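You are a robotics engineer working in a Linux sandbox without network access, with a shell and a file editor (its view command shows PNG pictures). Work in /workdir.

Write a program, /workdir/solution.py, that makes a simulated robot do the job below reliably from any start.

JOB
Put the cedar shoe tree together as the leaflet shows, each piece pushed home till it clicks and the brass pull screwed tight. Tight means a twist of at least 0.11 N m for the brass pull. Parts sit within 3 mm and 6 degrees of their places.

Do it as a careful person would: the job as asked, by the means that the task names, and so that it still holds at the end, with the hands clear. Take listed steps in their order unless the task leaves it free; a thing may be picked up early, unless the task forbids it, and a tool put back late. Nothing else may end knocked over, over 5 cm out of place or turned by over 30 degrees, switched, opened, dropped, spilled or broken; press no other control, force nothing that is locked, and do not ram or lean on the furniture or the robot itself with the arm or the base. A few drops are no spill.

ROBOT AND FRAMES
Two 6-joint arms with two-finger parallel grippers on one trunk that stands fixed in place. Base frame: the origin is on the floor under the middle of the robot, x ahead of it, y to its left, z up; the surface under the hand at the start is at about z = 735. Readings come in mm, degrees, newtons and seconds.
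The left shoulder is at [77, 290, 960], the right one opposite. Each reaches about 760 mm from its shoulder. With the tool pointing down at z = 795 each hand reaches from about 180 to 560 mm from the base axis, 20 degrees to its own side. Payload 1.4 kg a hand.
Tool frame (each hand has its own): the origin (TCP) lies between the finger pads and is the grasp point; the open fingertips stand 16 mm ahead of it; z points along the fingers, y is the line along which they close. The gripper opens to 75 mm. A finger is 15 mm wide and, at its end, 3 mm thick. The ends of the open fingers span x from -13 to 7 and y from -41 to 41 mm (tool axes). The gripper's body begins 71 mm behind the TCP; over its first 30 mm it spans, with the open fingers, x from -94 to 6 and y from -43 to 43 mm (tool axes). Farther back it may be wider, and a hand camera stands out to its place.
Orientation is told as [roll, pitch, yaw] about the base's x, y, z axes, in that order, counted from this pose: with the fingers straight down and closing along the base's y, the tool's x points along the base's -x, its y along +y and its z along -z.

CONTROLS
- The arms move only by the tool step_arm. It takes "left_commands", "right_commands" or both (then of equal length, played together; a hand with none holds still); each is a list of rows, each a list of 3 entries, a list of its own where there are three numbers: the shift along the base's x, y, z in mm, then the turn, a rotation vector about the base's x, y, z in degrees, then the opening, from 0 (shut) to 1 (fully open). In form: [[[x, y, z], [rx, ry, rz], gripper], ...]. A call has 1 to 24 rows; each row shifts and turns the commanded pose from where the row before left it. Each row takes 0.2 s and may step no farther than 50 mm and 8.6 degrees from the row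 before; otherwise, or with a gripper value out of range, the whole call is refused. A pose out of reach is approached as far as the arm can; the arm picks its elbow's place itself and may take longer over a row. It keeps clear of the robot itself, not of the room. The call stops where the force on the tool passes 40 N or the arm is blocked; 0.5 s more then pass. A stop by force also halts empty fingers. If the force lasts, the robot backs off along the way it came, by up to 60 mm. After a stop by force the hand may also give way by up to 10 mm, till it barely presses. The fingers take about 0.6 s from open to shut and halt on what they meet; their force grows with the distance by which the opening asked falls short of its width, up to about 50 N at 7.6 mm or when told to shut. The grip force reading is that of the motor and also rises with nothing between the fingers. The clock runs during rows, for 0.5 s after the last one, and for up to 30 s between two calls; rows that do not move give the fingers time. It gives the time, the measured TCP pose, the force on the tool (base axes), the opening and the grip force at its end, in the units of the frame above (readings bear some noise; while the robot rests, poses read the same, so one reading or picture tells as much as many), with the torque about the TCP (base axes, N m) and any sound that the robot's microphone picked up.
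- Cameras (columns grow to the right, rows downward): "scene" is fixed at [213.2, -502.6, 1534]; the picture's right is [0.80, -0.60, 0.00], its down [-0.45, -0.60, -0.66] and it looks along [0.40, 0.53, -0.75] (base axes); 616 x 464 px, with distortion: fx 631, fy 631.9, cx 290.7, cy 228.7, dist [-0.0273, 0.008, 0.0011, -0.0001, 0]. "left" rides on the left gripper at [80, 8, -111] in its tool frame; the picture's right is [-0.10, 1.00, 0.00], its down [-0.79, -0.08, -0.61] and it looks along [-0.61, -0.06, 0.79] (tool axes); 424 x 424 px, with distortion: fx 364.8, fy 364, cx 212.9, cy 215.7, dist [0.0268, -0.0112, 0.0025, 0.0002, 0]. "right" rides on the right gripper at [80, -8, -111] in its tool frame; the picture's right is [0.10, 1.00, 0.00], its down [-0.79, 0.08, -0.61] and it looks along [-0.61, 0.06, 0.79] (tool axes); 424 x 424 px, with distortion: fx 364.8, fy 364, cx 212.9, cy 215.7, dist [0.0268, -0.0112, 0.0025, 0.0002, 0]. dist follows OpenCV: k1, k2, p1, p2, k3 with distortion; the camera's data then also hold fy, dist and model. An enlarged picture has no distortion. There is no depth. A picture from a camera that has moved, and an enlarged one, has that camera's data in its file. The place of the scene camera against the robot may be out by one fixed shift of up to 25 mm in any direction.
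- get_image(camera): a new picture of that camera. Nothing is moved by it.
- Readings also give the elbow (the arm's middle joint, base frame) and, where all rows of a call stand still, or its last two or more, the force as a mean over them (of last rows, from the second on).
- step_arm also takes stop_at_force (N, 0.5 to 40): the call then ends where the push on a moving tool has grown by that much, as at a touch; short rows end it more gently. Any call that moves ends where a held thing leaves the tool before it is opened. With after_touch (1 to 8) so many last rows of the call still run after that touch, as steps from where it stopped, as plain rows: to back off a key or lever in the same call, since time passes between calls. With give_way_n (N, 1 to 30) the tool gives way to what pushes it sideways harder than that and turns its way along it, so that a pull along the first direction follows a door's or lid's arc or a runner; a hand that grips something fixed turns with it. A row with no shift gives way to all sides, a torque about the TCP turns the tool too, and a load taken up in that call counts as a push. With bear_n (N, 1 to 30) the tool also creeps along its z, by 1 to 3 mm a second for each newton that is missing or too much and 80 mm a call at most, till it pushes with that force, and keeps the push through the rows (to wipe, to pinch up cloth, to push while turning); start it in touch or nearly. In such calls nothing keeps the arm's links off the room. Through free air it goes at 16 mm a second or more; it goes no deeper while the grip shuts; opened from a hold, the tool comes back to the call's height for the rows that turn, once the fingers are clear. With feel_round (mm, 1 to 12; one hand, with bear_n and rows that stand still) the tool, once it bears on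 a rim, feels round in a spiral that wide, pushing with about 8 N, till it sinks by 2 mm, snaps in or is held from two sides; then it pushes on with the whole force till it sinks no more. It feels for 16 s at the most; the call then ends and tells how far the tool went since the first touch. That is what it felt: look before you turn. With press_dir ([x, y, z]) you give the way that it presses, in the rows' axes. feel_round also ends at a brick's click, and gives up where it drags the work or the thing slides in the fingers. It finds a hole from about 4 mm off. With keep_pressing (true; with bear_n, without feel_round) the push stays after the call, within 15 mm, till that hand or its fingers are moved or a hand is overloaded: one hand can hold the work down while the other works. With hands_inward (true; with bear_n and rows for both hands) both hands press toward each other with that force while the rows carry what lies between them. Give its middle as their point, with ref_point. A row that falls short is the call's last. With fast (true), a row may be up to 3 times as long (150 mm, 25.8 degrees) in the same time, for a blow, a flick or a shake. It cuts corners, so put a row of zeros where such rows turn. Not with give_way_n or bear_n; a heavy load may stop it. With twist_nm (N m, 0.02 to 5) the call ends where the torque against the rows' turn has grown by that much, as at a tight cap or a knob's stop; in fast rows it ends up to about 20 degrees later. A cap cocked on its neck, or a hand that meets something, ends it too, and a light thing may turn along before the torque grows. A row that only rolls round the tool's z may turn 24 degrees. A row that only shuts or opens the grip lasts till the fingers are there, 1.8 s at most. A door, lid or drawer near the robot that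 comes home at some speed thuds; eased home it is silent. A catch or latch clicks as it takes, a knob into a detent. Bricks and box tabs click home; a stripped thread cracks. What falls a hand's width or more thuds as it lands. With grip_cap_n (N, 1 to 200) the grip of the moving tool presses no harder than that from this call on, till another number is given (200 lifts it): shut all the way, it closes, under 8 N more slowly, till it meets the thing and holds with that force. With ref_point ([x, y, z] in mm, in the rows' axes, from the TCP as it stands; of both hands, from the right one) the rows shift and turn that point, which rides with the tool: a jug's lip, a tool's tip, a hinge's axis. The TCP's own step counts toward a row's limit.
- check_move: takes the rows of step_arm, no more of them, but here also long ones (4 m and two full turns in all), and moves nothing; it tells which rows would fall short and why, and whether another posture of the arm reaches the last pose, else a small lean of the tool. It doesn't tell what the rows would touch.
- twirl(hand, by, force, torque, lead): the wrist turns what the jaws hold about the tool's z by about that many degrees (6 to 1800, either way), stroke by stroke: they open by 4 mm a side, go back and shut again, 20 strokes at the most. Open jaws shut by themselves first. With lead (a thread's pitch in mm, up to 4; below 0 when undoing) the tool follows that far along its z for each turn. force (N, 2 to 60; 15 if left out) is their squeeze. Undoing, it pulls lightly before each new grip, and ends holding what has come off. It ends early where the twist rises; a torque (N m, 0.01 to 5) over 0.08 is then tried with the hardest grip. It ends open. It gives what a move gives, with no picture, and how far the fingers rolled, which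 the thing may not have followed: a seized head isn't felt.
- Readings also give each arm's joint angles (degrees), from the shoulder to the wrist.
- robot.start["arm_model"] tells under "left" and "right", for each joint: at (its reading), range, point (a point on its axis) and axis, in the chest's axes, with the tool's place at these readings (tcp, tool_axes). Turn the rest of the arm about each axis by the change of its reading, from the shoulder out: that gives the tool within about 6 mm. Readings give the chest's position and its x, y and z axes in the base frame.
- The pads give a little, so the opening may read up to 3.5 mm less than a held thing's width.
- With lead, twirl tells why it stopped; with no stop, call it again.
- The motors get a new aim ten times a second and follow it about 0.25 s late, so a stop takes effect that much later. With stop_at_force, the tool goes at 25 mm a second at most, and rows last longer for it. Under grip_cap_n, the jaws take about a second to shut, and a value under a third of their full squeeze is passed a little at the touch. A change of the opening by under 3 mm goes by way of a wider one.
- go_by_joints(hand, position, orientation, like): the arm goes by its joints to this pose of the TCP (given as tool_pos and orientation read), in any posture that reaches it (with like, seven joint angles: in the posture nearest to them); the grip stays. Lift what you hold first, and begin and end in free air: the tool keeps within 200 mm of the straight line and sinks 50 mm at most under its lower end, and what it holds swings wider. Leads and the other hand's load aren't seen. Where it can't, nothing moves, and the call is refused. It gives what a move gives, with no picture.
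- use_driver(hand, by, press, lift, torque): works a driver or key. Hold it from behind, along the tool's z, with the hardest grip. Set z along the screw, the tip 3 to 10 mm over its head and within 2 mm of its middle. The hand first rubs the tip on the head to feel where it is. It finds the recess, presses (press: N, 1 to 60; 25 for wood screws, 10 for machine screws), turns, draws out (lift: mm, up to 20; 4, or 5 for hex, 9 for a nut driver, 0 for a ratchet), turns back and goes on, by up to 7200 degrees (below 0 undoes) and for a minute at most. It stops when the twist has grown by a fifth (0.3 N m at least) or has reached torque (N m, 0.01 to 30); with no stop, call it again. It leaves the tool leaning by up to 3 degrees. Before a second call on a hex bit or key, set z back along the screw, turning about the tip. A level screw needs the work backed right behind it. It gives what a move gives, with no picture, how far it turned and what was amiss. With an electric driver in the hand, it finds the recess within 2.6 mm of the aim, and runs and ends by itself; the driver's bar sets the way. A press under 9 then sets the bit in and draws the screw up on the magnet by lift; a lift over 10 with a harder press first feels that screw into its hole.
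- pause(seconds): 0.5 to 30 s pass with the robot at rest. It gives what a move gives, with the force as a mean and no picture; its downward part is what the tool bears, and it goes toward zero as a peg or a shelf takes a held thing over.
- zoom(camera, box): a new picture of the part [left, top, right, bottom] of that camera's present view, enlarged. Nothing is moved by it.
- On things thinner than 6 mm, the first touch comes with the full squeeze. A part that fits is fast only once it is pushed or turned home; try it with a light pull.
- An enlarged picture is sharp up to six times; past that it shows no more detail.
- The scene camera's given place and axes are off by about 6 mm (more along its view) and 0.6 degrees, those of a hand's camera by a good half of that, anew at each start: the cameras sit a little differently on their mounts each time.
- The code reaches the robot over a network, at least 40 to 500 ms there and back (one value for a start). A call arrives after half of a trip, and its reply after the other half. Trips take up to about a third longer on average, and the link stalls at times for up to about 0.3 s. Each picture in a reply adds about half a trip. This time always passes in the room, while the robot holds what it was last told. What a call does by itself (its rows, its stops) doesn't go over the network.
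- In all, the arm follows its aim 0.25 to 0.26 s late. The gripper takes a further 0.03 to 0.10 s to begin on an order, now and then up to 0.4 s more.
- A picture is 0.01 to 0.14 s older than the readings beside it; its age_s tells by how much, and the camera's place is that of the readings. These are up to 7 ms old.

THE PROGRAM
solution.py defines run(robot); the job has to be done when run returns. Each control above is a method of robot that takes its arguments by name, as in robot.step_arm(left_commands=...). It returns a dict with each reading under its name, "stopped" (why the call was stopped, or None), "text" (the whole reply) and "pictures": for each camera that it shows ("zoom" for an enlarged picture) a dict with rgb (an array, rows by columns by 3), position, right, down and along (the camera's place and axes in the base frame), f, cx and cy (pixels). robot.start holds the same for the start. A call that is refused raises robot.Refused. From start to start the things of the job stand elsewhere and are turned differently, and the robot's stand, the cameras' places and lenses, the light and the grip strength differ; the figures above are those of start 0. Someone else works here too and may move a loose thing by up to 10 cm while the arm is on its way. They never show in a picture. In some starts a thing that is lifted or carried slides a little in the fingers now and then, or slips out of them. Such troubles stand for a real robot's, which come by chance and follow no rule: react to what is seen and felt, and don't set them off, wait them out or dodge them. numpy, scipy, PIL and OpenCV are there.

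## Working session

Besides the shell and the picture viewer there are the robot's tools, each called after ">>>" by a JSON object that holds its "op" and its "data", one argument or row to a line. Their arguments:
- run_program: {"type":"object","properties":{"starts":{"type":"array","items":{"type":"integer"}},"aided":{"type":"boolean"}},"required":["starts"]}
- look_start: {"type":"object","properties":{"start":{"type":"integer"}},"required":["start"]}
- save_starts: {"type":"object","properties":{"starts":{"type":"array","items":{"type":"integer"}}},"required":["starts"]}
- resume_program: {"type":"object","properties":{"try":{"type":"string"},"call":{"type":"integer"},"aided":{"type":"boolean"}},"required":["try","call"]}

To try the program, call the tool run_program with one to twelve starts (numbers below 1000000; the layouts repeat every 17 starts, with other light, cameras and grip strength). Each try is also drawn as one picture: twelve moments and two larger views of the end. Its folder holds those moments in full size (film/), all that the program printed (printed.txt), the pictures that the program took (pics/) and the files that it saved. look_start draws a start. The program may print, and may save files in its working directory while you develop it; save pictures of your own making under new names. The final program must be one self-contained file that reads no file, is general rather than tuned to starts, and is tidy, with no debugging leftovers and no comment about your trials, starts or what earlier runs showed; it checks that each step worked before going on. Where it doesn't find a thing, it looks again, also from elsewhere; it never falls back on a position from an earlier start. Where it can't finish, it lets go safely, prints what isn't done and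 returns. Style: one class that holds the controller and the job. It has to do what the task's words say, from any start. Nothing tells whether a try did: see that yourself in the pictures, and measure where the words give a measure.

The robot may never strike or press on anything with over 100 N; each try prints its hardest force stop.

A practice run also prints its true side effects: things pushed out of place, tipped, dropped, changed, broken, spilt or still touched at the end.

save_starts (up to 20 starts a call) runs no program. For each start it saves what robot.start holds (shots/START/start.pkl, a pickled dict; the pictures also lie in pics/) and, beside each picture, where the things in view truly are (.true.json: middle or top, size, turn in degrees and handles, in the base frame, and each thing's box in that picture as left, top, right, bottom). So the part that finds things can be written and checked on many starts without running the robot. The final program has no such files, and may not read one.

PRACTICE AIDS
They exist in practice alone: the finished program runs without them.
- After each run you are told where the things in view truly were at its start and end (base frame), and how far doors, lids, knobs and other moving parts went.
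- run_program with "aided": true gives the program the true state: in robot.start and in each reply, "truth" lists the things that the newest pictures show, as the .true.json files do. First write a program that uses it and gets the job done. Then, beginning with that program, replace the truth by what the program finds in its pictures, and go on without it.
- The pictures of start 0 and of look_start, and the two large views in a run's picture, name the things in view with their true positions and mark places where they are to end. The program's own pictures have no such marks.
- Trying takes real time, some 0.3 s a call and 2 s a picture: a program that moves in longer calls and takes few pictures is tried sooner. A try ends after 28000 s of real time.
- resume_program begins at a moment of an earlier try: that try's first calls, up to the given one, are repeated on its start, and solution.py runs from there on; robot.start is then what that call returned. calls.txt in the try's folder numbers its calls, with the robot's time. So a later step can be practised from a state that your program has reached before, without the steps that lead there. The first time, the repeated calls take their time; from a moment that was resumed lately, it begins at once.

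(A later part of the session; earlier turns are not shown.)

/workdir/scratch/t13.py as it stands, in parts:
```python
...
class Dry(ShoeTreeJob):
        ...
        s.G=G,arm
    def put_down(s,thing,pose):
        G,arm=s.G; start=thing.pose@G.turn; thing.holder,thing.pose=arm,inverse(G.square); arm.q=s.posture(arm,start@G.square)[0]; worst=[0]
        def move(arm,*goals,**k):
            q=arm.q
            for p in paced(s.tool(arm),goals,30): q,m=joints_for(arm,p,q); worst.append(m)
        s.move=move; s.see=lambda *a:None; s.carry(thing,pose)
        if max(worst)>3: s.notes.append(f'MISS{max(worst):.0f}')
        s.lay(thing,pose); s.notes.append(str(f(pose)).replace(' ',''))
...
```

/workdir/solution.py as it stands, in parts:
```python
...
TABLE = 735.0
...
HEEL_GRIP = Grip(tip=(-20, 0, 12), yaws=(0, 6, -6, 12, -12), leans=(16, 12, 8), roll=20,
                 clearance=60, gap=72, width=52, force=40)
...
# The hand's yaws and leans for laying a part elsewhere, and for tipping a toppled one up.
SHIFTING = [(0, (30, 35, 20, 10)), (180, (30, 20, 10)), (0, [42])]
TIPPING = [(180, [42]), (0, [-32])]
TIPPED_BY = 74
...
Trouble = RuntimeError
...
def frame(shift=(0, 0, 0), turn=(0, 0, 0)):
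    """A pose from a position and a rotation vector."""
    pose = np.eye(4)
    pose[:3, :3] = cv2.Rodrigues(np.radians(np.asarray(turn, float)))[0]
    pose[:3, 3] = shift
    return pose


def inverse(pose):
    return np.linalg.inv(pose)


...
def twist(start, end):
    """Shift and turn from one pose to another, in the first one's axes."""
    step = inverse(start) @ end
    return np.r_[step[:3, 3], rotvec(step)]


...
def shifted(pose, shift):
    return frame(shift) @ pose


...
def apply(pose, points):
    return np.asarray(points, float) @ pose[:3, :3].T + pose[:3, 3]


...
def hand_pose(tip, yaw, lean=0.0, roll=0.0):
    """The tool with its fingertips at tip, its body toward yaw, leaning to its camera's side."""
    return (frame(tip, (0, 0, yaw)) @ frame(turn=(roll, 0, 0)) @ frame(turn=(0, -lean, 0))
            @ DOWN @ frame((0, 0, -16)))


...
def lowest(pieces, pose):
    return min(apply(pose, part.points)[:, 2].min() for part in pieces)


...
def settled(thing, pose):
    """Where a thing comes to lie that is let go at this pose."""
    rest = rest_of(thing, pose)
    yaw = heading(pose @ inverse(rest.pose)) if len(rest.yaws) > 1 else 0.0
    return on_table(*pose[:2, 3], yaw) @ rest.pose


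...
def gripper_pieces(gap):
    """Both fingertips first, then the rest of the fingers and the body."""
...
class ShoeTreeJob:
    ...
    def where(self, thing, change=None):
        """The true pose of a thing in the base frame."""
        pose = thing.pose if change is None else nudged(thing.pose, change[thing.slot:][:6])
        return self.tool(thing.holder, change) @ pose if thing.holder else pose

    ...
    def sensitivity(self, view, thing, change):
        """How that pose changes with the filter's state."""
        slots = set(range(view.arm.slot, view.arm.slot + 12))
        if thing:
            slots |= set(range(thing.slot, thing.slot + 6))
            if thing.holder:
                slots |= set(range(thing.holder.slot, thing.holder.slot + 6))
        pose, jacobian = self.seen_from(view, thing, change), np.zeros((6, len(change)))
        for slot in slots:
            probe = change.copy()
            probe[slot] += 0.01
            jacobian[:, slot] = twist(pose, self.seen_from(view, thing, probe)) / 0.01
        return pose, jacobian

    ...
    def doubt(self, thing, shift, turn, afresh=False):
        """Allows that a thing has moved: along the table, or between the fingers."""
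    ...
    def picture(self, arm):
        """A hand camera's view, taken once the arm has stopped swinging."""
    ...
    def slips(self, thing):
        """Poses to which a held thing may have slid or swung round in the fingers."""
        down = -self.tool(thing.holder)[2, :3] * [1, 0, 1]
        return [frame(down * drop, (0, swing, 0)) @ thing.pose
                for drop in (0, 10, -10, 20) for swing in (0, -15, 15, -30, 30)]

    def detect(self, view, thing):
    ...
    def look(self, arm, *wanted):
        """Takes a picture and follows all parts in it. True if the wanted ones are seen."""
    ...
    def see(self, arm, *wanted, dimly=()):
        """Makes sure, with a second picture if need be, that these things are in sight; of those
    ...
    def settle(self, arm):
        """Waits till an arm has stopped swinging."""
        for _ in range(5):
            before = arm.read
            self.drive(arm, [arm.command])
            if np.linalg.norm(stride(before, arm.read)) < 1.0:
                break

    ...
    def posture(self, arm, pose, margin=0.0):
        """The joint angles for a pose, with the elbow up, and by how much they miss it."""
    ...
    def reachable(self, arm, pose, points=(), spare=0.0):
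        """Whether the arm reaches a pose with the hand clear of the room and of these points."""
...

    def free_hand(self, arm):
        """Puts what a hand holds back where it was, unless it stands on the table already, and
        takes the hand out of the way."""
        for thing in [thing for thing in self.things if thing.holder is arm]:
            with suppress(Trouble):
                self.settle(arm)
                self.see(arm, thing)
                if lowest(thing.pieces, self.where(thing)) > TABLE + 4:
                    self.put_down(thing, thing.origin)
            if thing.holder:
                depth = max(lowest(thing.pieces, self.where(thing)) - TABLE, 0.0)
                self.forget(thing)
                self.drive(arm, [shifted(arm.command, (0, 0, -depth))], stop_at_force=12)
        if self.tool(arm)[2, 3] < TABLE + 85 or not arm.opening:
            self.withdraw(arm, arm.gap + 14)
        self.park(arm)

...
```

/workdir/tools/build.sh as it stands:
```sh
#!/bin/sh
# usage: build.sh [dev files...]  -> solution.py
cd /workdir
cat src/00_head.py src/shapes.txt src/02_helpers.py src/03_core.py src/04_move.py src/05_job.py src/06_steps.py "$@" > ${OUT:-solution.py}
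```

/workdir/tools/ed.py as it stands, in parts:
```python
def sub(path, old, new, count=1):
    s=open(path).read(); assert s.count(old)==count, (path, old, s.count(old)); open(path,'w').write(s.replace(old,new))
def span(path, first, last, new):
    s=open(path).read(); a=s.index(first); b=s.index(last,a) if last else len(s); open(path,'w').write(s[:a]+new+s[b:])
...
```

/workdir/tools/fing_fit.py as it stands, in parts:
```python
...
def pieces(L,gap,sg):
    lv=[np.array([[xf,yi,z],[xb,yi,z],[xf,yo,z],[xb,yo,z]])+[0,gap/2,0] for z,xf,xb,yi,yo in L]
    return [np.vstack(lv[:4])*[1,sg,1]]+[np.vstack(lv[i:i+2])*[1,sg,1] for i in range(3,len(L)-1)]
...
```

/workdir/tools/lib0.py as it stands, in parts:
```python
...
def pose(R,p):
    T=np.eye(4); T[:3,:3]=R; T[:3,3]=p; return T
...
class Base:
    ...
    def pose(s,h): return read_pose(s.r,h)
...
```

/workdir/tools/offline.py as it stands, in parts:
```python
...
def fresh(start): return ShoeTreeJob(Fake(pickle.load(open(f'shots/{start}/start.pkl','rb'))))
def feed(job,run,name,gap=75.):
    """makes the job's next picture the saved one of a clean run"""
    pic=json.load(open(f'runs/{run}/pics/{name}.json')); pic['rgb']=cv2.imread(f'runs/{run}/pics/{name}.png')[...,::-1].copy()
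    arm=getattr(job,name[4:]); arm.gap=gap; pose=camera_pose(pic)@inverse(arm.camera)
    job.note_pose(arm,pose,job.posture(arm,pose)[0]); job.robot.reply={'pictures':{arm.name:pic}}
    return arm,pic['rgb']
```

```bash
cd /workdir && cat src/02_helpers.py
```

```text
Trouble = RuntimeError


def among(thing, things):
    return any(thing is other for other in things)


def frame(shift=(0, 0, 0), turn=(0, 0, 0)):
    """A pose from a position and a rotation vector."""
    pose = np.eye(4)
    pose[:3, :3] = cv2.Rodrigues(np.radians(np.asarray(turn, float)))[0]
    pose[:3, 3] = shift
    return pose


def inverse(pose):
    return np.linalg.inv(pose)


def rotvec(matrix):
    return Rotation.from_matrix(matrix[:3, :3]).as_rotvec(degrees=True)


def twist(start, end):
    """Shift and turn from one pose to another, in the first one's axes."""
    step = inverse(start) @ end
    return np.r_[step[:3, 3], rotvec(step)]


def stride(start, end):
    """Shift and turn from one pose to another, in the base's axes."""
    return np.r_[end[:3, 3] - start[:3, 3], rotvec(end[:3, :3] @ start[:3, :3].T)]


def apart(first, second):
    return np.linalg.norm(first[:3, 3] - second[:3, 3])


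def nudged(pose, step):
    return pose @ frame(step[:3], step[3:])


def shifted(pose, shift):
    return frame(shift) @ pose


def between(start, end, share):
    step = stride(start, end) * share
    pose = frame(turn=step[3:]) @ start
    pose[:3, 3] = start[:3, 3] + step[:3]
    return pose


def apply(pose, points):
    return np.asarray(points, float) @ pose[:3, :3].T + pose[:3, 3]


def heading(pose):
    return np.degrees(np.arctan2(pose[1, 0], pose[0, 0]))


def on_table(x, y, yaw):
    return frame((x, y, TABLE), (0, 0, yaw))


def paced(start, goals, speed):
    """Poses a row apart on straight lines through the goals, slower at both ends."""
    poses = [start]
    for goal in goals:
        first, step = poses[-1], stride(poses[-1], goal)
        length = max(np.linalg.norm(step[:3]), 6 * np.linalg.norm(step[3:]))
        if length > 0.01:
            shares = np.linspace(0, 1, 2 + int(length / speed))[1:]
            poses += [between(first, goal, share) for share in shares]
    if len(poses) == 1:
        return poses
    while np.linalg.norm(stride(*poses[-2:])) > 10:
        poses.insert(-1, between(*poses[-2:], 0.55))
    if np.linalg.norm(stride(*poses[:2])) > 20:
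        poses.insert(1, between(*poses[:2], 0.35))
    return poses[1:]


def room(site, areas, points):
    """How far each point stays from these areas round a site."""
    x, y, _ = apply(inverse(site), points).T
    return np.min([np.max([x0 - x, x - x1, y0 - y, y - y1], 0) for x0, x1, y0, y1 in areas], 0)


def hand_pose(tip, yaw, lean=0.0, roll=0.0):
    """The tool with its fingertips at tip, its body toward yaw, leaning to its camera's side."""
    return (frame(tip, (0, 0, yaw)) @ frame(turn=(roll, 0, 0)) @ frame(turn=(0, -lean, 0))
            @ DOWN @ frame((0, 0, -16)))


def piece(points, material, axis=(0, 0, 1)):
    """A convex solid with its corners, its bounding planes and, if it is round, its axis."""
    hull = ConvexHull(points)
    planes = np.unique(hull.equations.round(4), axis=0)
    return Record(points=np.asarray(points, float)[hull.vertices], planes=planes,
                  material=material, axis=np.array(axis, float))


def carved(corners):
    return piece([[float(v) for v in c.split(",")] for c in corners.split()], "wood")


def turned(profile, pose=np.eye(4), material="brass"):
    """A round piece from (z, radius) pairs."""
    angles = np.radians(np.arange(0, 360, 15))
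    rings = [np.c_[r * np.cos(angles), r * np.sin(angles), z + 0 * angles] for z, r in profile]
    return piece(apply(pose, np.vstack(rings)), material, pose[:3, 2])


def placed(part, pose):
    return piece(apply(pose, part.points), part.material, pose[:3, :3] @ part.axis)


def filled(part):
    """Points on and in a piece."""
    grid = np.array(list(product(*np.linspace(part.points.min(0), part.points.max(0), 6).T)))
    inside = (grid @ part.planes[:, :3].T + part.planes[:, 3]).max(1) < 0.1
    return np.vstack([part.points[::2], grid[inside]])


def lowest(pieces, pose):
    return min(apply(pose, part.points)[:, 2].min() for part in pieces)


def resting(pieces, yaws=range(0, 360, 12), side=0, tilt=0, rock=0, height=0.0):
    """A way to lie: tilted toward one side, rolled on along that side, so high over the table.
    The yaws are those at which it looks different."""
    pose = frame(turn=tilt * frame(turn=(0, 0, side))[:3, 1]) @ frame(turn=(0, 0, -rock))
    pose[2, 3] = height - lowest(pieces, pose)
    return Record(pose=pose, yaws=yaws, side=side, tilt=tilt)


def rest_of(thing, pose):
    """The thing's way to lie that is nearest to this pose."""
    return min(thing.rests, key=lambda rest: np.linalg.norm(
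        (pose[2] - rest.pose[2] - (0, 0, 0, TABLE)) * (30, 30, 30, 1)))


def settled(thing, pose):
    """Where a thing comes to lie that is let go at this pose."""
    rest = rest_of(thing, pose)
    yaw = heading(pose @ inverse(rest.pose)) if len(rest.yaws) > 1 else 0.0
    return on_table(*pose[:2, 3], yaw) @ rest.pose


def aloft(pose):
    """Whether a thing that nothing holds is up on the heel block."""
    return pose[2, 3] > TABLE + 40


def toppled(thing):
    return thing is not None and not thing.holder and thing.pose[2, 2] < 0.9


def relay_grip(thing, rest, yaw, leans):
    """A grip round the middle of a thing that lies this way; the leans count from the vertical."""
    points, floor = thing.pieces[0].points, 1 + 6.5 * abs(np.sin(np.radians(leans[0])))
    yaw, leans = rest.side + yaw, np.add(leans, rest.tilt * np.cos(np.radians(yaw)))
    pose = hand_pose((points.min(0) + points.max(0)) / 2, yaw, leans[0])
    tip, width = apply(pose, (3, 0, 27)), np.ptp(points @ pose[:3, 1])
    tip += rest.pose[2, :3] * max(0.0, floor - apply(rest.pose, tip)[2])
    turns = (20, 0, 40, 60, 80, -20, -40, -60, -80) if len(rest.yaws) == 1 else [0]
    return Grip(tip=tip, yaws=[yaw], leans=leans, turns=turns, clearance=width / 2 + 33,
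                gap=min(width + 22, FULL_GAP), width=width, force=35)


def backhand(grip):
    """The same grip with the hand turned round."""
    return Grip(**dict(vars(grip), yaws=np.subtract(grip.yaws, 180)))


def rolling_grip(rest):
    """A fingertip just above the upper edge of a toppled wing, with the other one behind it and
    higher up; and the shifts, in the wing's frame, that roll the wing onto its foot."""
    flat = rest.side > 0
    edge = apply(rest.pose, (37, -40.7 if flat else -16, 0))
    ground = inverse(rest.pose) @ frame(edge * [1, 1, 0], (0, 0, -rest.side))
    base = ground @ frame((-2, 0, edge[2] + 7), (0, 24, 0)) @ frame((-9.5, 0, 0))
    track = ROLLING[int(flat):] - (ROLLING[int(flat), 0], 0, edge[2] + 7.5)
    return Grip(base=base, tip=(0, 0, 0), leans=(10, 20, 0, 30), clearance=50, gap=14, width=14,
                turns=(90, -90, 75, 105, -75, -105)), track @ ground[:3, :3].T


def finger_room(pose, points, grip):
    """How far each finger opens at this tool pose. Where one of these points leaves a finger
    little room, the other opens wider, so that the thing is pushed clear as they shut."""
    x, y, z = apply(inverse(pose), points).T
    beside = (x > -35) & (x < 15) & (z > -30) & (z < 22)
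    free = [np.abs(y[beside & side]).min(initial=FULL_GAP) - 6 for side in (y > 0, y <= 0)]
    free = np.maximum(free, grip.width / 2 + 4)
    narrow = min(*free, grip.gap / 2)
    return np.minimum(free, min(grip.gap - narrow, narrow + 14))


def gripper_pieces(gap):
    """Both fingertips first, then the rest of the fingers and the body."""
    levels = [np.array([[x, y + gap / 2, z] for x in (front, back) for y in (inner, outer)])
              for z, front, back, inner, outer in FINGER]
    spans = [levels[:3]] + [levels[i:i + 2] for i in range(2, len(levels) - 1)]
    fingers = [piece(np.vstack(span) * [1, side, 1], "dark") for span in spans for side in (1, -1)]
    body = [[x, y, z] for x in (-94, 8) for y in (-80, 80) for z in (-100, -58)]
    return fingers + [piece(body, "dark")]


def forward(arm, q):
    """Tool pose and Jacobian (per degree) at these joint angles."""
    pose, axes, points = np.eye(4), [], []
    for axis, point, angle in zip(arm.axes, arm.points, q - arm.zero):
        axes.append(pose[:3, :3] @ axis)
        points.append(apply(pose, point))
        joint = frame(turn=axis * angle)
        joint[:3, 3] = point - joint[:3, :3] @ point
        pose = pose @ joint
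    pose = pose @ arm.zero_pose
    axes = np.array(axes)
    return pose, np.vstack([np.radians(np.cross(axes, pose[:3, 3] - points)).T, axes.T])


def joints_for(arm, goal, q, margin=0.0):
    """Joint angles near q that come nearest to this tool pose, and by how much they miss it."""
    weight = np.array([1, 1, 1, 4, 4, 4.0])
    low, high = (arm.limits + margin * np.array([1, -1])).T
    q = np.clip(q, low, high)
    for _ in range(40):
        pose, jacobian = forward(arm, q)
        miss = stride(pose, goal) * weight
        jacobian, damping = jacobian * weight[:, None], 0.03 + 0.005 * np.linalg.norm(miss)
        for _ in range(3):
            step = np.linalg.solve(jacobian.T @ jacobian + damping * np.eye(6), jacobian.T @ miss)
            barred = ((q <= low) & (step < 0)) | ((q >= high) & (step > 0))
            if not barred.any():
                break
            jacobian[:, barred] = 0
        if np.abs(step).max() < 0.001:
            break
        q = np.clip(q + step * min(1.0, 20 / np.abs(step).max()), low, high)
    return q, np.linalg.norm(miss)


def attainable(arm, pose, q):
    """The nearest pose that the arm reaches from these joint angles, short of its limits."""
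    return forward(arm, joints_for(arm, pose, q, LEEWAY - 3.0)[0])[0]


def camera_pose(picture):
    axes = np.transpose([picture["right"], picture["down"], picture["along"]])
    return frame(picture["position"], rotvec(axes))


def project(view, points):
    return points[:, :2] / np.maximum(points[:, 2:], 1.0) * view.focal + view.centre


def sample(image, pixels):
    return map_coordinates(image, [pixels[..., 1], pixels[..., 0]], order=1, mode="nearest")


def shows(mask, pixels):
    column, row = np.moveaxis(pixels.round().astype(int), -1, 0)
    return mask[row.clip(0, mask.shape[0] - 1), column.clip(0, mask.shape[1] - 1)]


def colour_maps(view, rgb, table):
    """Per material: a signal that falls across its edge, where it is, and where it is not."""
    red, green, blue = (rgb * table[1] / table).transpose(2, 0, 1)
    r, g, b = ((cv2.GaussianBlur(rgb, (0, 0), 0.8) + 6) / table).transpose(2, 0, 1)
    ruddy, yellow = np.log(r / g), np.log(g / b)
    view.signal = {"wood": red - green, "brass": green - 0.27 * red - 0.9 * blue,
                   "dark": -0.5 * red, "hole": -0.5 * red}
    view.patch = {"wood": (ruddy > 0.22) & (yellow < 0.55), "brass": yellow > 0.48}
    view.inside = {"wood": view.patch["wood"], "dark": (r < 0.55) & (ruddy < 0.2), "hole": r < 0.35,
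                   "brass": (yellow > 0.6) | ((b < 0.55) & (yellow > 2 * ruddy))}
    view.outside = {"wood": (ruddy < 0.12) & (yellow < 0.25), "dark": r > 0.55,
                    "brass": (yellow < 0.42) | (ruddy > 0.3), "hole": (ruddy > 0.22) & (r > 0.2)}
    view.murky = ((g < 0.36) & (ruddy < 0.15) & (yellow < 0.25)) | (r < 0.17)
    view.bare = (g > 0.36) & (np.abs(ruddy) < 0.12) & (np.abs(yellow) < 0.25)


def bare_beside(view, tube):
    """The share of bare table in what shows on both sides of a tube (camera frame)."""
    beside = apply(tube, list(product(range(-30, 31, 6), (-10, 10), [0])))
    return shows(view.bare, project(view, beside)).mean()


def outline(view, part, pose, spacing):
    """Points along a convex piece's outline (camera frame), with outward picture normals."""
    corners = apply(pose, part.points)
    corners = corners[corners[:, 2] > 12]
    if len(corners) < 4:
        return np.zeros((0, 3)), np.zeros((0, 2))
    pixels = project(view, corners)
    ring = cv2.convexHull(pixels.astype(np.float32), returnPoints=False)[:, 0]
    after = np.roll(ring, -1)
    sides = pixels[after] - pixels[ring]
    lengths = np.linalg.norm(sides, axis=1) + 1e-9
    ends = np.r_[0, np.cumsum(lengths)]
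    along = np.arange(spacing / 2, ends[-1], spacing)
    side = np.searchsorted(ends, along) - 1
    share = ((along - ends[side]) / lengths[side])[:, None]
    first, second = corners[ring[side]], corners[after[side]]
    near, far = (1 - share) / first[:, 2:], share / second[:, 2:]
    normals = sides[side][:, ::-1] * [1, -1] / lengths[side, None]
    return (first * near + second * far) / (near + far), normals


def covered(points, material, solids):
    """Which outline points lie behind a solid, or before brass, a hole or their own material."""
    hidden = np.zeros(len(points), bool)
    for kind, planes in solids:
        slope = points @ planes[:, :3].T
        cut = -planes[:, 3] / np.where(np.abs(slope) < 1e-9, 1e-9, slope)
        enter = np.where(slope < 0, cut, 0).max(1)
        leave = np.where(slope > 0, cut, np.inf).min(1)
        hidden |= (enter < leave) & ((enter < 1) | (kind in (material, "brass", "hole")))
    return hidden


def solid(part, pose, margin):
    planes = part.planes @ inverse(pose)
    planes[:, 3] -= margin
    return part.material, planes


def glancing_rim(part, rays, outward):
    """Width of the rim in which polished brass mirrors its background and so seems to end."""
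    slant = 1 - (rays @ part.axis) ** 2 / (rays ** 2).sum(1) + 1e-6
    sideways = np.clip(1 - (outward @ part.axis) ** 2 / slant, 0, 1)
    return 0.11 * (part.material == "brass") * sideways / np.maximum(slant, 0.15)


def find_edges(view, pixels, normals, material, reach):
    """Distance along each normal to the material's edge, and whether there is one."""
    steps = np.arange(-reach - 3, reach + 3.01, 0.5)
    track = pixels[:, None] + normals[:, None] * steps[None, :, None]
    fall = -gaussian_filter1d(sample(view.signal[material], track), 1.6, axis=1, order=1)
    sharp = fall - gaussian_filter1d(fall, 6.0, axis=1) > 0.3
    inside, outside = shows(view.inside[material], track), shows(view.outside[material], track)
    fitting = (inside[:, :-12] | inside[:, 2:-10]) & (outside[:, 12:] | outside[:, 10:-2])
    score = (fall * sharp)[:, 6:-6] * fitting * np.exp(-0.5 * (steps[6:-6] / reach) ** 2)
    best, index = score.argmax(1) + 6, np.arange(len(pixels))
    before, peak, after = fall[index, best - 1], fall[index, best], fall[index, best + 1]
    fine = np.clip(0.5 * (before - after) / np.minimum(before - 2 * peak + after, -1e-9), -1, 1)
    return steps[best] + 0.5 * fine, score.max(1) > 0.5
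```

```bash
cd /workdir && cat src/04_move.py; cat tools/ed.py; cat tools/offline.py; cat scratch/t22.py; cat scratch/t23.py
```

```text
    def look(self, arm, *wanted):
        """Takes a picture and follows all parts in it. True if the wanted ones are seen."""
        view = self.picture(arm)
        if not arm.calibrated and arm.gap > FULL_GAP - 2:
            arm.calibrated = bool(self.track(view, None, view.grippers[arm.name][:4]))
        for thing in sorted(self.things, key=lambda thing: thing.holder is not arm):
            needed, known = among(thing, wanted), thing.pose is not None
            seen = known and self.track(view, thing, thing.pieces, needed)
            from_behind = known and inverse(self.seen_from(view, thing))[0, 3] < -60
            if not seen and thing.holes and from_behind:
                seen = self.track(view, thing, thing.holes, needed) or seen
            if not seen and (needed or (seen is False and known and not thing.holder)):
                seen = self.detect(view, thing) or seen
            if seen and self.cradled(thing):
                self.beds[thing.name] = apply(thing.pose, BED)
            thing.seen = seen
        if self.camera(view)[2, 3] > TABLE + 280:
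            self.map_table(view)
        return all(thing.seen for thing in wanted)

    def cradled(self, thing):
        """Whether this is a tube that lies on the tube rest."""
        return among(thing, self.tubes) and thing.pose[2, 3] > TABLE + 10

    def map_table(self, view):
        """Notes which spots of the table this picture shows, and which of them are bare."""
        points = apply(inverse(self.camera(view)), CELLS)
        pixels = project(view, points)
        shown = ((pixels > 2) & (pixels < view.size - 3)).all(1)
        known = [solid(part, pose, 8.0) for part, pose in self.solids(view)]
        shown[shown] = ~covered(points[shown], None, known)
        self.surveyed |= shown
        self.bare |= shown & shows(view.bare, pixels)

    def see(self, arm, *wanted, dimly=()):
        """Makes sure, with a second picture if need be, that these things are in sight; of those
        that may show only dimly, that they have not gone."""
        for _ in range(2):
            self.look(arm, *wanted, *dimly)
            missing = [thing for thing in wanted if not thing.seen]
            missing += [thing for thing in dimly if thing.seen is False]
            if not missing:
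                return
        raise Trouble(f"the {missing[0].name} is not where it should be")

    # ---- Moving

    def drive(self, arm, path, **options):
        """Sends an arm through commanded poses. Gives the reason if it was stopped."""
        rows = []
        for pose in path:
            start, step = arm.command, stride(arm.command, pose)
            count = 1 + int(max(np.linalg.norm(step[:3]) / 49, np.linalg.norm(step[3:]) / 8.4))
            for share in np.arange(1, count + 1) / count:
                step = stride(arm.command, between(start, pose, share))
                shift, turn = step[:3].round(1), step[3:].round(2)
                rows.append([shift.tolist(), turn.tolist(), arm.opening])
                spot = arm.command[:3, 3] + shift
                arm.command = frame(turn=turn) @ arm.command
                arm.command[:3, 3] = spot
        for first in range(0, len(rows), 24):
            commands = {arm.name + "_commands": rows[first:first + 24]}
            try:
                reply = self.sense(self.robot.step_arm(**commands, **options))
            except self.robot.Refused as refusal:
                arm.command, arm.astray = arm.read, True
                raise Trouble(f"a move was refused ({refusal})") from refusal
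            for hand in self.arms if reply["stopped"] else []:
                hand.command, hand.astray = hand.read, True
            self.check_grips()
            if "out of reach" in reply["text"]:
                arm.command, arm.astray = arm.read, True
            if reply["stopped"] or "out of reach" in reply["text"]:
                return reply["stopped"]
        return None

    def check_grips(self):
        """Fingers that have closed further show that a thing has slid in them, or out of them."""
        for thing in self.things:
            if thing.holder and thing.holder.gap < 3:
                self.forget(thing)
                raise Trouble(f"the {thing.name} has slipped out of the fingers")
            if thing.holder and thing.holder.gap < thing.width - 3:
                thing.width = thing.holder.gap
                raise Trouble(f"the {thing.name} has slid in the fingers")

    def settle(self, arm):
        """Waits till an arm has stopped swinging."""
        for _ in range(5):
            before = arm.read
            self.drive(arm, [arm.command])
            if np.linalg.norm(stride(before, arm.read)) < 1.0:
                break

    def commands(self, arm, poses, loads=None):
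        """Commands that take the tool through true poses, allowing for friction and for loads."""
        q, path = arm.q + arm.offsets, []
        for index, pose in enumerate(poses):
            before, (q, miss) = q, joints_for(arm, pose, q)
            if miss > 40:
                raise Trouble(f"the {arm.name} arm cannot go that way")
            arm.way = np.clip((q - before) / 0.04, -1, 1)
            arm.aim = q - arm.offsets + arm.sag + FRICTION * arm.way
            if loads is not None:
                force, point = loads[index]
                wrench = np.r_[np.degrees(force), np.cross(point - pose[:3, 3], force)] / 1000
                arm.aim = arm.aim + np.degrees(forward(arm, q)[1].T @ wrench / STIFFNESS)
            count = 1 + int(np.abs(q - before)[:3].max() / 9)
            path += [forward(arm, arm.aim - (q - before) * left / count)[0]
                     for left in reversed(range(count))]
        return path

    def glide(self, arm, *goals, speed):
        """Moves through true poses, wherever that ends; speed is in mm a row."""
        stretched = joints_for(arm, goals[-1], arm.q)[0][2] < STRETCHED
        path = self.commands(arm, paced(self.tool(arm), goals, speed / (1 + stretched)))
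        if stretched:
            # Spread over the time of one swing, the last step does not set the arm swinging.
            before = ([arm.command] + path)[-2]
            path[-1:] = [between(before, path[-1], share) for share in np.linspace(0.2, 1, 5)]
        stopped = self.drive(arm, path + path[-1:] * 2)
        if stopped and "left the tool" not in stopped:
            raise Trouble(f"the {arm.name} arm was stopped ({stopped})")

    def move(self, arm, *goals, speed=40.0, corrections=0, may_touch=False):
        """Moves through free air, learning by how much the arm sags. After a stop or a wide miss
        (astray), the pose that the robot aims at is taken anew from where the arm has ended up."""
        for count in range(corrections + 3):
            self.glide(arm, *goals, speed=speed)
            if apart(self.tool(arm), goals[-1]) > 5:
                self.settle(arm)
            misses = [apart(self.tool(arm), goal) for goal in goals]
            wide, lag = misses[-1] > 6, arm.aim - arm.q - FRICTION * arm.way
            if wide and may_touch and not arm.astray:
                break
            if arm.astray or wide or np.abs(lag).max() > 3:
                arm.sag, arm.astray = arm.sag / 2, False
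                arm.command = forward(arm, arm.q + arm.sag + FRICTION * arm.way)[0]
            else:
                arm.sag = arm.sag + 0.5 * np.abs(arm.way) * (lag - arm.sag)
            there = misses[-1] < 1 and np.linalg.norm(stride(self.tool(arm), goals[-1])[3:]) < 0.5
            if there or (count >= corrections and not wide) or (goals[1:] and min(misses) > 30):
                break
            goals = goals[1 + np.argmin(misses):] or goals[-1:]
        if misses[-1] > (10 if may_touch else 16):
            raise Trouble(f"the {arm.name} hand fell {misses[-1]:.0f} mm short of its goal")

    def travel(self, arm, goal, height=100.0):
        """Moves to a pose with the tool this high over the table, turning as the wrist allows."""
        start, level = self.tool(arm), TABLE + height
        step = stride(start, goal)
        if np.linalg.norm(step[:2]) < 25 and np.abs(step[3:]).max() < 30:
            return self.move(arm, goal)
        first, last = [shifted(end, (0, 0, max(0.0, level - end[2, 3]))) for end in (start, goal)]
        return self.move(arm, *self.arc(arm, first, last), goal)

    def arc(self, arm, first, last):
        """Poses within reach along the line from one to another, turned as the joints turn them."""
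        q_first = joints_for(arm, first, arm.q, LEEWAY - 3.0)[0]
        q_last = self.posture(arm, last, LEEWAY - 3.0)[0]
        route = []
        for share in np.linspace(0, 1, 2 + int(np.abs(q_last - q_first).max() / 30)):
            q = q_first + share * (q_last - q_first)
            pose = forward(arm, q)[0]
            pose[:3, 3] = between(first, last, share)[:3, 3]
            route.append(attainable(arm, pose, q))
        return route

    def set_gap(self, arm, gap, rows=1, **options):
        arm.opening = float(np.clip(gap / FULL_GAP, 0, 1))
        self.drive(arm, [arm.command] * rows, **options)

    def posture(self, arm, pose, margin=0.0):
        """The joint angles for a pose, with the elbow up, and by how much they miss it."""
        toward = pose[:2, 3] - arm.points[0, :2]
        bearing = np.degrees(np.arctan2(toward[1], toward[0]))
        roll = (heading(pose @ DOWN) - bearing + 180) % 360 - 180
        signs = np.sign([arm.axes[0, 2], -arm.axes[5] @ arm.zero_pose[:3, 2]])
        seed = np.array([signs[0] * bearing, 40, 110, 30, 90, signs[1] * np.clip(roll, -100, 100)])
        return joints_for(arm, pose, seed, margin)

    def reachable(self, arm, pose, points=(), spare=0.0):
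        """Whether the arm reaches a pose with the hand clear of the room and of these points."""
        for part in self.hand:
            x, _, z = apply(pose, part.points).T
            planes = solid(part, pose, 3.0)[1]
            if (z < np.where(x < SHELF[0], SHELF[1], TABLE + 3)).any():
                return False
            if pose[0, 2] < -0.3 and (x - LEAFLET[1] * (z - TABLE)).max() > LEAFLET[0]:
                return False
            if len(points) and (points @ planes[:, :3].T + planes[:, 3]).max(1).min() < 0:
                return False
        return self.posture(arm, pose, LEEWAY + spare + np.outer(arm.offsets, (1, -1)))[1] < 0.5
def sub(path, old, new, count=1):
    s=open(path).read(); assert s.count(old)==count, (path, old, s.count(old)); open(path,'w').write(s.replace(old,new))
def span(path, first, last, new):
    s=open(path).read(); a=s.index(first); b=s.index(last,a) if last else len(s); open(path,'w').write(s[:a]+new+s[b:])
H,P,C,M,J,S=['/workdir/src/'+n for n in ('00_head.py','02_helpers.py','03_core.py','04_move.py','05_job.py','06_steps.py')]
import sys,pickle,json,time,importlib.util,subprocess,os
import numpy as np,cv2
sys.path.insert(0,'tools'); from mont import montage
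np.set_printoptions(suppress=True,linewidth=200,precision=1)
subprocess.run('tools/build.sh',env=dict(os.environ,OUT='scratch/sol.py'),check=True)
sys.path.insert(0,'scratch'); import sol; from sol import *
class Fake:
    def __init__(s,st): s.start=st; s.reply=st
    def get_image(s,camera): return s.reply
def draw(job,view,rgb,things,k=1):
    im=cv2.resize(np.ascontiguousarray(rgb[...,::-1]),None,fx=k,fy=k)
    for t in things:
        if t is not None and t.pose is None: continue
        pieces=t.pieces if t else view.grippers[view.arm.name][:2]
        for part in pieces:
            P,n=outline(view,part,job.seen_from(view,t),4)
            for p in project(view,P):
                if abs(p).max()<2000: cv2.circle(im,tuple(np.round(((p+.5)*k-.5)*4).astype(int)),3,(0,255,0) if t else (255,255,0),-1,cv2.LINE_AA,2)
    return im
def replay(path):
    before,r=pickle.load(open(path,'rb')); job=ShoeTreeJob.__new__(ShoeTreeJob); job.__dict__.update(pickle.loads(before))
    refresh(job); job.robot=Fake(r); name=list(r['pictures'])[0]; arm=getattr(job,name); view=job.picture(arm)
    return job,view,r['pictures'][name]['rgb']

def refresh(job):
    new=ShoeTreeJob(Fake(pickle.load(open('shots/2/start.pkl','rb'))))
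    for t in job.things:
        n=[o for o in new.things if o.name==t.name][0]
        merged=len(t.pieces)>1 and t.name=='toe block'
        for k,v in n.__dict__.items():
            if k not in('pose','holder') : setattr(t,k,v)
        if merged: t.pieces=t.pieces+new.wing.pieces

def load(path):
    before,r=pickle.load(open(path,'rb')); job=ShoeTreeJob.__new__(ShoeTreeJob); job.__dict__.update(pickle.loads(before))
    new=ShoeTreeJob(Fake(pickle.load(open('shots/2/start.pkl','rb'))))
    for k,v in new.__dict__.items(): job.__dict__.setdefault(k,v)
    for a,b in list(zip(job.arms,new.arms))+[(t,[o for o in new.things if o.name==t.name][0]) for t in job.things]:
        for k,v in b.__dict__.items(): a.__dict__.setdefault(k,v)
        if hasattr(b,'rests'): a.rests=b.rests
    job.robot=Fake(r); name=list(r['pictures'])[0]; arm=getattr(job,name)
    return job,arm,r['pictures'][name]['rgb']
def edges(job,view,rgb,thing,pieces,pose,k=3,crop=True):
    """green: close edge, yellow: edge but far, red: none"""
    im=cv2.resize(np.ascontiguousarray(rgb[...,::-1]),None,fx=k,fy=k,interpolation=cv2.INTER_CUBIC); allp=[]
    others=[solid(p,q,MARGINS[p.material]) for p,q in job.solids(view,thing)]
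    for part in pieces:
        scale=max(apply(pose,part.points)[:,2].mean(),60)/view.focal[0]
        P,N=outline(view,part,pose,max(2,1.2/scale)); px=project(view,P)
        keep=((px>5)&(px<view.size-6)).all(1)
        keep[keep]=~covered(P[keep],part.material,others+[solid(o,pose,.3) for o in pieces if o is not part])
        if not keep.any(): continue
        P,N,px=P[keep],N[keep],px[keep]; off,found=find_edges(view,px,N,part.material,np.ceil(max(1.5,.8/scale))); allp.append(px)
        for p,o,f in zip(px,off,found):
            cv2.circle(im,tuple(np.round(((p+.5)*k-.5)*4).astype(int)),6,(0,0,255) if not f else (0,255,0) if abs(o*scale)<max(.45,.8*scale) else (0,255,255),-1,cv2.LINE_AA,2)
    if crop and allp:
        px=np.vstack(allp); c=(px.min(0)+px.max(0))/2; h=max((px.max(0)-px.min(0)).max()/2+15,40)
        M=np.float32([[1,0,-(c[0]-h)*k],[0,1,-(c[1]-h)*k]]); im=cv2.warpAffine(im,M,(int(2*h*k),)*2); im=cv2.resize(im,(600,600))
    return im
def fresh(start): return ShoeTreeJob(Fake(pickle.load(open(f'shots/{start}/start.pkl','rb'))))
def feed(job,run,name,gap=75.):
    """makes the job's next picture the saved one of a clean run"""
    pic=json.load(open(f'runs/{run}/pics/{name}.json')); pic['rgb']=cv2.imread(f'runs/{run}/pics/{name}.png')[...,::-1].copy()
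    arm=getattr(job,name[4:]); arm.gap=gap; pose=camera_pose(pic)@inverse(arm.camera)
    job.note_pose(arm,pose,job.posture(arm,pose)[0]); job.robot.reply={'pictures':{arm.name:pic}}
    return arm,pic['rgb']
__import__('sys').path.insert(0,'tools'); __import__('sys').path.insert(0,'scratch')
from t13 import *
R='061_start159'
job=fresh(6); job.left.camera=job.left.camera
import json
def cam(name): return json.load(open(f'runs/{R}/pics/{name}.json'))
arm,rgb=feed(job,R,'000_left'); job.picture(arm)
arm,rgb=feed(job,R,'006_left'); job.look(arm); print('cal',arm.calibrated)
h=job.heel; h.holder=arm; h.pose=inverse(hand_pose(HEEL_GRIP.tip,0,16)); job.doubt(h,1,1.5,afresh=True)
arm,rgb=feed(job,R,'236_left',gap=52); print(job.look(arm,h), twist(inverse(hand_pose(HEEL_GRIP.tip,0,16)),h.pose))
p0=h.pose.copy()
arm,rgb=feed(job,R,'238_left',gap=51); view=job.picture(arm); before=job.cov.copy()
down=-job.tool(arm)[2,:3]*[1,0,1]; res=[]; t0=time.time()
for drop in (0,10,20,30):
  for swing in range(-105,106,15):
    h.pose=frame(down*drop,(0,swing,0))@p0; job.doubt(h,6,8,afresh=True)
    ft=job.fit(view,h,h.pieces,*job.expect(view,h),5.0)
    if ft.quality>0.55: print(drop,swing,round(ft.quality,2),ft.count,round(ft.strain,1), twist(inverse(p0),inverse(h.pose@inverse(job.seen_from(view,h))@ft.pose)))
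print(time.time()-t0)
# far pull
j=layout(15); j.things=[j.pull]
for yaw in (10,25,40):
  rest=j.pull.rests[2]; j.pull.pose=on_table(0,0,yaw)@rest.pose; j.pull.pose[:2,3]+=np.array([651,-15])-apply(j.pull.pose,j.pull.middle)[:2]
  for lean in (35,42,46):
    g=relay_grip(j.pull,rest,0,[lean]); p=j.pull.pose@hand_pose(g.tip,g.yaws[0],g.leans[0])
    print(yaw,lean,[(a.name,j.reachable(a,p),j.reachable(a,p@frame(HOVER)),j.posture(a,p)[0].round().tolist(),round(j.posture(a,p,LEEWAY)[1],1)) for a in j.arms])
print(j.right.limits.T)
__import__('sys').path.insert(0,'tools'); __import__('sys').path.insert(0,'scratch')
from t13 import *
R='061_start151'
job=fresh(15)
st=dict(job.robot.start); 
for n in ('000_left','000_right'):
    arm,rgb=feed(job,R,n); job.picture(arm)
for n in ('004_right','007_left','012_right','015_right'):
    arm,rgb=feed(job,R,n); job.look(arm,*job.things)
print(job.right.offsets,job.left.offsets)
p=job.pull; job.things=[p]; job.beds={}
for n in ('254_right','256_right','258_right','260_right','262_left','268_right','283_right','285_right','287_right','290_right'):
    if n in('258_right','268_right','283_right'): job.forget(p)
    arm,rgb=feed(job,R,n); ok=job.look(arm,p)
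    if p.pose is None: print(n,None); continue
    rest=rest_of(p,p.pose); out=[]
    for lean in (35,39,42,45,48):
        g=relay_grip(p,rest,0,[lean]); G=job.plan_grasp(job.right,p,g)
        q=p.pose@hand_pose(g.tip,g.yaws[0],g.leans[0])
        out.append((lean,G is not None,int(job.posture(job.right,q)[0][2]),int(min(apply(q,h.points)[:,2].min() for h in job.hand)-TABLE)))
    print(n,ok,apply(p.pose,p.middle).round(),'tilt',round(np.degrees(np.arccos(p.pose[2,2]))),rest.tilt,'yaw',round(np.degrees(np.arctan2(p.pose[1,2],p.pose[0,2]))),out)
```

```bash
cd /workdir && timeout 300 python scratch/t22.py 2>&1 | tail -40; cat src/shapes.txt | tail -14; cat src/dev.py | head -60
```

```text
cal True
True [-0.2 -0.1  1.1  0.1 -0.7 -0. ]
20 -75 0.74 162 6.6 [-30.1  -1.1   5.3   0.8  64.5   4.2]
20 -60 0.7 158 6.4 [-28.7  -1.1   5.   -0.2  62.1   3.9]
30 -90 0.94 147 9.9 [-31.2  -1.    5.9   1.7  66.8   4.2]
30 -75 0.95 149 3.2 [-31.2  -1.    5.9   1.8  66.9   4.2]
30 -60 0.99 149 7.0 [-31.2  -1.    5.9   1.7  66.7   4.1]
30 -45 0.59 144 7.4 [-29.   -0.7  -5.1  -3.   31.    2.2]
30 -30 0.57 142 6.4 [-29.3  -1.4  -9.8  -0.9  25.4   4.1]
30 15 0.57 140 6.7 [  1.   -3.8 -31.   -4.8 -26.9   1.8]
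2.5447142124176025
10 35 [('left', np.False_, np.False_, [32.0, 85.0, 22.0, 41.0, 112.0, 35.0], np.float64(35.8)), ('right', np.False_, np.True_, [27.0, 85.0, 20.0, 39.0, 100.0, 14.0], np.float64(12.9))]
10 42 [('left', np.False_, np.True_, [33.0, 85.0, 24.0, 35.0, 117.0, 34.0], np.float64(21.3)), ('right', np.True_, np.True_, [28.0, 79.0, 36.0, 24.0, 102.0, 14.0], np.float64(0.0))]
10 46 [('left', np.False_, np.True_, [34.0, 87.0, 21.0, 33.0, 119.0, 33.0], np.float64(13.4)), ('right', np.True_, np.True_, [28.0, 74.0, 48.0, 13.0, 103.0, 13.0], np.float64(0.0))]
25 35 [('left', np.False_, np.False_, [33.0, 85.0, 22.0, 45.0, 118.0, 49.0], np.float64(49.9)), ('right', np.False_, np.True_, [26.0, 91.0, 10.0, 43.0, 90.0, 1.0], np.float64(10.0))]
25 42 [('left', np.False_, np.False_, [34.0, 85.0, 22.0, 41.0, 124.0, 48.0], np.float64(39.3)), ('right', np.True_, np.True_, [26.0, 77.0, 41.0, 20.0, 91.0, 1.0], np.float64(0.0))]
25 46 [('left', np.False_, np.False_, [35.0, 86.0, 23.0, 38.0, 128.0, 47.0], np.float64(33.6)), ('right', np.True_, np.True_, [26.0, 72.0, 52.0, 9.0, 91.0, 1.0], np.float64(0.0))]
40 35 [('left', np.False_, np.False_, [33.0, 84.0, 22.0, 50.0, 122.0, 65.0], np.float64(67.2)), ('right', np.False_, np.True_, [24.0, 86.0, 20.0, 39.0, 81.0, -13.0], np.float64(12.4))]
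40 42 [('left', np.False_, np.False_, [35.0, 85.0, 22.0, 47.0, 129.0, 64.0], np.float64(61.2)), ('right', np.True_, np.True_, [24.0, 78.0, 37.0, 24.0, 79.0, -12.0], np.float64(0.0))]
40 46 [('left', np.False_, np.False_, [36.0, 86.0, 22.0, 45.0, 133.0, 63.0], np.float64(58.0)), ('right', np.True_, np.True_, [23.0, 74.0, 49.0, 12.0, 78.0, -12.0], np.float64(0.0))]
[[-148.  -88.    2.  -88.    2. -118.]
 [ 173.  118.  175.   88.  178.  118.]]
-57.3,6.8,0 -58.3,0,0 -57.1,-7.1,0 -57.8,8.7,8 -58.9,1.6,8 -58.6,-6.1,8 -55.9,-10.8,8 -55.1,12.3,28
-57.7,6.2,28 -58.6,0.4,28 -58,-4.8,28 -56,-10.1,28 -55.8,6.3,39 -57.3,0,39 -55.5,-7.1,39
-49.9,17.3,0 -54.4,12.6,0 -53.6,-13.3,0 -48.3,-18.3,0 -46.9,20.1,8 -52.5,15.8,8 -52.8,-15.2,8
-46.3,-20.2,8 -45,21.3,17 -49.5,18.7,17 -53.6,14.9,17 -53.9,-14.3,17 -49,-18.7,17 -50.1,17.4,28
-51.3,-16.1,28 -49.5,15.9,39 -53.9,11.7,39 -52.1,-13.1,39 -49.2,-16.1,39 -45.5,16.4,50
-50.4,12.2,50 -53.3,7.1,50 -54.7,-0.1,50 -53.1,-7.5,50 -49.4,-12.8,50 -45,-16.3,50 -42.6,21.9,0
-42.1,-21.6,0 -35.5,-23.6,0 -38.2,23.9,8 -36.4,-24.1,8 -39.3,23.6,17 -44.7,-21.3,17 -39.5,-23.4,17
-36.4,24,28 -43.9,21.5,28 -43.8,-21.2,28 -35.1,-23.9,28 -36.1,22.8,39 -43.7,19.7,39 -45,-18.7,39
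-37.6,-21.9,39 -40.1,19.2,50 -40.3,-18.6,50 -34.2,24.3,0 -25.9,-25.1,0 -27.2,26,8 -25.5,-25.7,8
-31.1,25.7,17 -30.6,-25.4,17 -27.2,25.4,28 -25,-25.3,28 -26.6,24,39 -26.1,-23.9,39 -33,21,50
-34.2,-20.3,50 -25.3,-21.6,50 -25,25.4,0 -18.8,26.5,17 -17,-26.7,17 -15.5,25.5,28 -23.8,22.1,50
-13.6,25.3,0 -13.6,-25.8,0 -14.3,26.2,8 -13.6,-26.5,8 -13.5,-25.9,28 -11.8,22.3,50 -13.5,-22.3,50
0,23.8,0 0,-26,0 0,24.4,8 0,-26.6,8 0,24.7,17 0,-26.9,17 0,24,28 0,-26.2,28 0,-24.7,39 0,21.4,50
0,-22.6,50"""


# ======== development harness (not part of the final program)
import pickle, os, sys, time, traceback, copy
np.set_printoptions(suppress=True, linewidth=200, precision=1)
TRUE = {'cedar toe block': ('toe', 78.3, (58, 13, 26)), 'cedar side wing': ('wing', -40.7, (51, -27.4, 24)),
        'cedar heel block': ('heel', -113.5, (-31.4, 1.4, 25))}
class Proxy:
    Refused = None
    def __init__(s, robot, n=0):
        s.r = robot; s.start = robot.start; s.n = n; s.Refused = robot.Refused; s.truth = {}; s.log = []; s.last = robot.start
    def __getattr__(s, name):
        f = getattr(s.r, name)
        def call(**kw):
            out = f(**kw); s.n += 1
            if 't' in out: s.last = out
            s.any = out
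            for t in out.get('truth') or []: s.truth[t['name']] = t
            lines = [l for l in out.get('text', '').split('\n') if not l.startswith(('t:', 'left_', 'right_', 'chest', 'left joints', 'right joints', 'Picture', 'picture'))]
            if name not in ('get_image', 'zoom') and (lines or out['stopped']): print(f'  [{s.n}] {name}:', ' | '.join(lines)[:400], out['stopped'] or '')
            s.log.append((name, kw, {k: v for k, v in out.items() if k != 'pictures'}))
            return out
        return call
class Dev(ShoeTreeJob):
    def say(s, *a): print(f'[{s.robot.n}]', *a)
    def point(s, name):
        d = {k: v for k, v in s.__dict__.items() if k not in ('robot', 'shots', 'view')}
        pickle.dump((s.robot.n, d), open(f'cp_{name}.pkl', 'wb')); s.say('CHECKPOINT', name, 't', s.robot.last['t'])
    def picture(s, arm, *a, **k):
        s.flush(); before = pickle.dumps({k: v for k, v in s.__dict__.items() if k not in ('robot', 'shots', 'view')})
        v = super().picture(arm, *a, **k); r = s.robot.any
        pic = list(r['pictures'].values())[0]
        s.view = (v, pic['rgb'], s.robot.n); v.notes = []
        pickle.dump((before, r), open(f'v{s.robot.n:03d}.pkl', 'wb'))
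        return v
    def sense(s, reply):
        s.flush(); return super().sense(reply)
    def flush(s):
        if getattr(s, 'view', None) is None: return
        v, rgb, n = s.view; s.view = None
        im = np.ascontiguousarray(rgb[..., ::-1])
        for t in s.things + [None]:
            if t is not None and t.pose is None: continue
            for part in (t.pieces if t else v.grippers[v.arm.name][:2]):
                P, _ = outline(v, part, s.seen_from(v, t), 7)
                for p in project(v, P):
                    if abs(p).max() < 2000: cv2.circle(im, tuple(np.round(p * 4).astype(int).tolist()), 2, (0, 255, 0) if t else (255, 255, 0), -1, cv2.LINE_AA, 2)
        cv2.putText(im, f'{n} {v.arm.name}', (4, 14), 0, 0.5, (255, 0, 0), 1, cv2.LINE_AA)
        cv2.imwrite(f'o{n:03d}.jpg', im)
    def fit(s, view, thing, *a, **k):
        f = super().fit(view, thing, *a, **k); view.lastfit = f; view.notes.append(round(float(f.quality),2)); return f
    def track(s, view, thing, *a, **k):
        view.notes=[]; old = s.seen_from(view, thing); r = super().track(view, thing, *a, **k); f = view.lastfit
        if r is not None or getattr(thing,'holder',None) or (a[1:] and a[1]): s.say(f'track {view.arm.name} {thing.name if thing else "fingers"}{" held" if thing and thing.holder else ""}: {r} q={view.notes} shown={f.shown:.2f} n={f.count}', twist(old, s.seen_from(view, thing)) if r else '', s.versus(thing) if r else '')
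        return r
    def detect(s, view, thing, *a, **k):
        r = super().detect(view, thing, *a, **k)
        if r or thing.pose is not None: s.say(f'detect {view.arm.name} {thing.name}: {r}', (s.where(thing)[:3, 3], round(heading(s.where(thing)))) if r else '', s.versus(thing) if r else '')
        return r
    def versus(s, thing):
```

```bash
cd /workdir && cat > scratch/e62.py <<'EOF'
import sys; sys.path.insert(0,'tools')
from ed import *
sub(H,"(0, [42])]\nTIPPING","(0, (42, 45, 39, 48, 36))]\nTIPPING")
sub(C,'''        return [frame(down * drop, (0, swing, 0)) @ thing.pose
                for drop in (0, 10, -10, 20) for swing in (0, -15, 15, -30, 30)]
''','''        ways = list(product((0, 10, -10, 20), (0, -15, 15, -30, 30)))
        if thing.pieces[0].material == "wood":
            ways += product((10, 20, 30), (-45, 45, -60, 60, -80, 80))
        return [frame(down * drop, (0, swing, 0)) @ thing.pose for drop, swing in ways]
''')
sub(M,'''        for _ in range(2):
            self.look(arm, *wanted, *dimly)
''','''        held = [(thing, thing.pose) for thing in wanted if thing.holder]
        for _ in range(2):
            self.look(arm, *wanted, *dimly)
            for thing, before in held:
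                if np.linalg.norm(twist(before, thing.pose)[3:]) > 38:
                    raise Trouble(f"the {thing.name} has swung round in the fingers")
''')
span(S,'''    def free_hand(self, arm):''','''            if thing.holder:
                depth''','''    def put_back(self, thing):
        """Puts a held thing back where it was, as nearly upright as the hand allows, unless it
        stands on the table already."""
        arm, origin = thing.holder, thing.origin
        self.settle(arm)
        self.see(arm, thing)
        now = self.where(thing)
        if lowest(thing.pieces, now) > TABLE + 4 or now[2, :3] @ origin[2, :3] < 0.9:
            poses = [origin @ inverse(thing.pose) @ frame(turn=(0, swing, 0)) @ thing.pose
                     for swing in sorted(range(-42, 43, 6), key=abs)]
            floor = lowest(thing.pieces, origin)
            poses = [shifted(pose, (0, 0, floor - lowest(thing.pieces, pose))) for pose in poses]
            suits = [self.reachable(arm, pose @ inverse(thing.pose), spare=-6.0) for pose in poses]
            self.put_down(thing, poses[np.argmax(suits)])

    def free_hand(self, arm):
        """Sets down what a hand holds, and takes the hand out of the way."""
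        for thing in [thing for thing in self.things if thing.holder is arm]:
            for _ in range(2):
                with suppress(Trouble):
                    if thing.holder:
                        self.put_back(thing)
                    break
''')
EOF
python scratch/e62.py && tools/build.sh && awk 'length>100' solution.py; cat > scratch/t24.py <<'EOF'
__import__('sys').path.insert(0,'tools'); __import__('sys').path.insert(0,'scratch')
from t13 import *
R='061_start159'
job=fresh(6)
arm,rgb=feed(job,R,'000_left'); job.picture(arm)
arm,rgb=feed(job,R,'006_left'); job.look(arm); print('cal',arm.calibrated)
h=job.heel; h.holder=arm; h.pose=inverse(hand_pose(HEEL_GRIP.tip,0,16)); job.doubt(h,1,1.5,afresh=True)
arm,rgb=feed(job,R,'236_left',gap=52); print(job.look(arm,h)); h.origin=settled(h,job.where(h)); print(h.origin.round(1))
p0=h.pose.copy()
arm,rgb=feed(job,R,'238_left',gap=51); t0=time.time()
try: job.see(arm,h)
except Trouble as t: print(t)
print(time.time()-t0, twist(inverse(p0),inverse(h.pose)))
job.settle=lambda a:None
def pd(thing,pose):
    print('put_down',pose.round(2), 'tilt',np.degrees(np.arccos(pose[2,2])),'hand',(pose@inverse(thing.pose)).round(2), lowest(thing.pieces,pose))
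    T=pose@inverse(thing.pose); print([min(apply(T,p.points)[:,2])-TABLE for p in gripper_pieces(50)][::2], job.posture(arm,T))
job.put_down=pd
job.put_back(h)
EOF
timeout 300 python scratch/t24.py 2>&1 | tail -30
```

```text
cal True
True
[[  0.2   1.    0.  520.3]
 [ -1.    0.2   0.  177.7]
 [  0.    0.    1.  735. ]
 [  0.    0.    0.    1. ]]
the heel block has swung round in the fingers
1.9888060092926025 [-31.2  -1.    5.9   1.8  66.8   4.1]
put_down [[  0.2   1.   -0.1 522.8]
 [ -0.7   0.2   0.7 156.4]
 [  0.7  -0.1   0.7 773.9]
 [  0.    0.    0.    1. ]] tilt 41.94356512878423 hand [[ -0.1   1.   -0.1 520.9]
 [  1.    0.1   0.2 169.9]
 [  0.2  -0.1  -1.  800.7]
 [  0.    0.    0.    1. ]] 735.0
[np.float64(48.033610091978744), np.float64(61.18730619413964), np.float64(71.02903938692123), np.float64(77.91308229998185), np.float64(89.91574560625395), np.float64(103.36034571565119)] (array([ 22.7,  73.9,  30.4,  82.9,  96.9, -60.7]), np.float64(0.0002574700226041665))
```

```bash
cd /workdir && (timeout 500 python scratch/t13.py > scratch/o4.txt 2>&1; diff <(sed 's/ [^ ]*$//' scratch/o3.txt) <(sed 's/ [^ ]*$//' scratch/o4.txt) | head -20; tail -3 scratch/o4.txt); python -m pyflakes solution.py 2>/dev/null; cp solution.py scratch/sol_062.py
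```

```text
14 r:toe (296,-80,-90) r:side l:first l:second l:heel r:brass (400,140,20) l:brass -120..50 1.1
15 r:toe (328,180,-90) r:side l:first l:second l:heel[-11,1,-9] r:brass (448,60,20) l:brass -120..50 1.6
16 r:toe (320,160,-90) r:side l:first l:second l:heel r:brass (424,100,-10) l:brass -120..50 1.3
```

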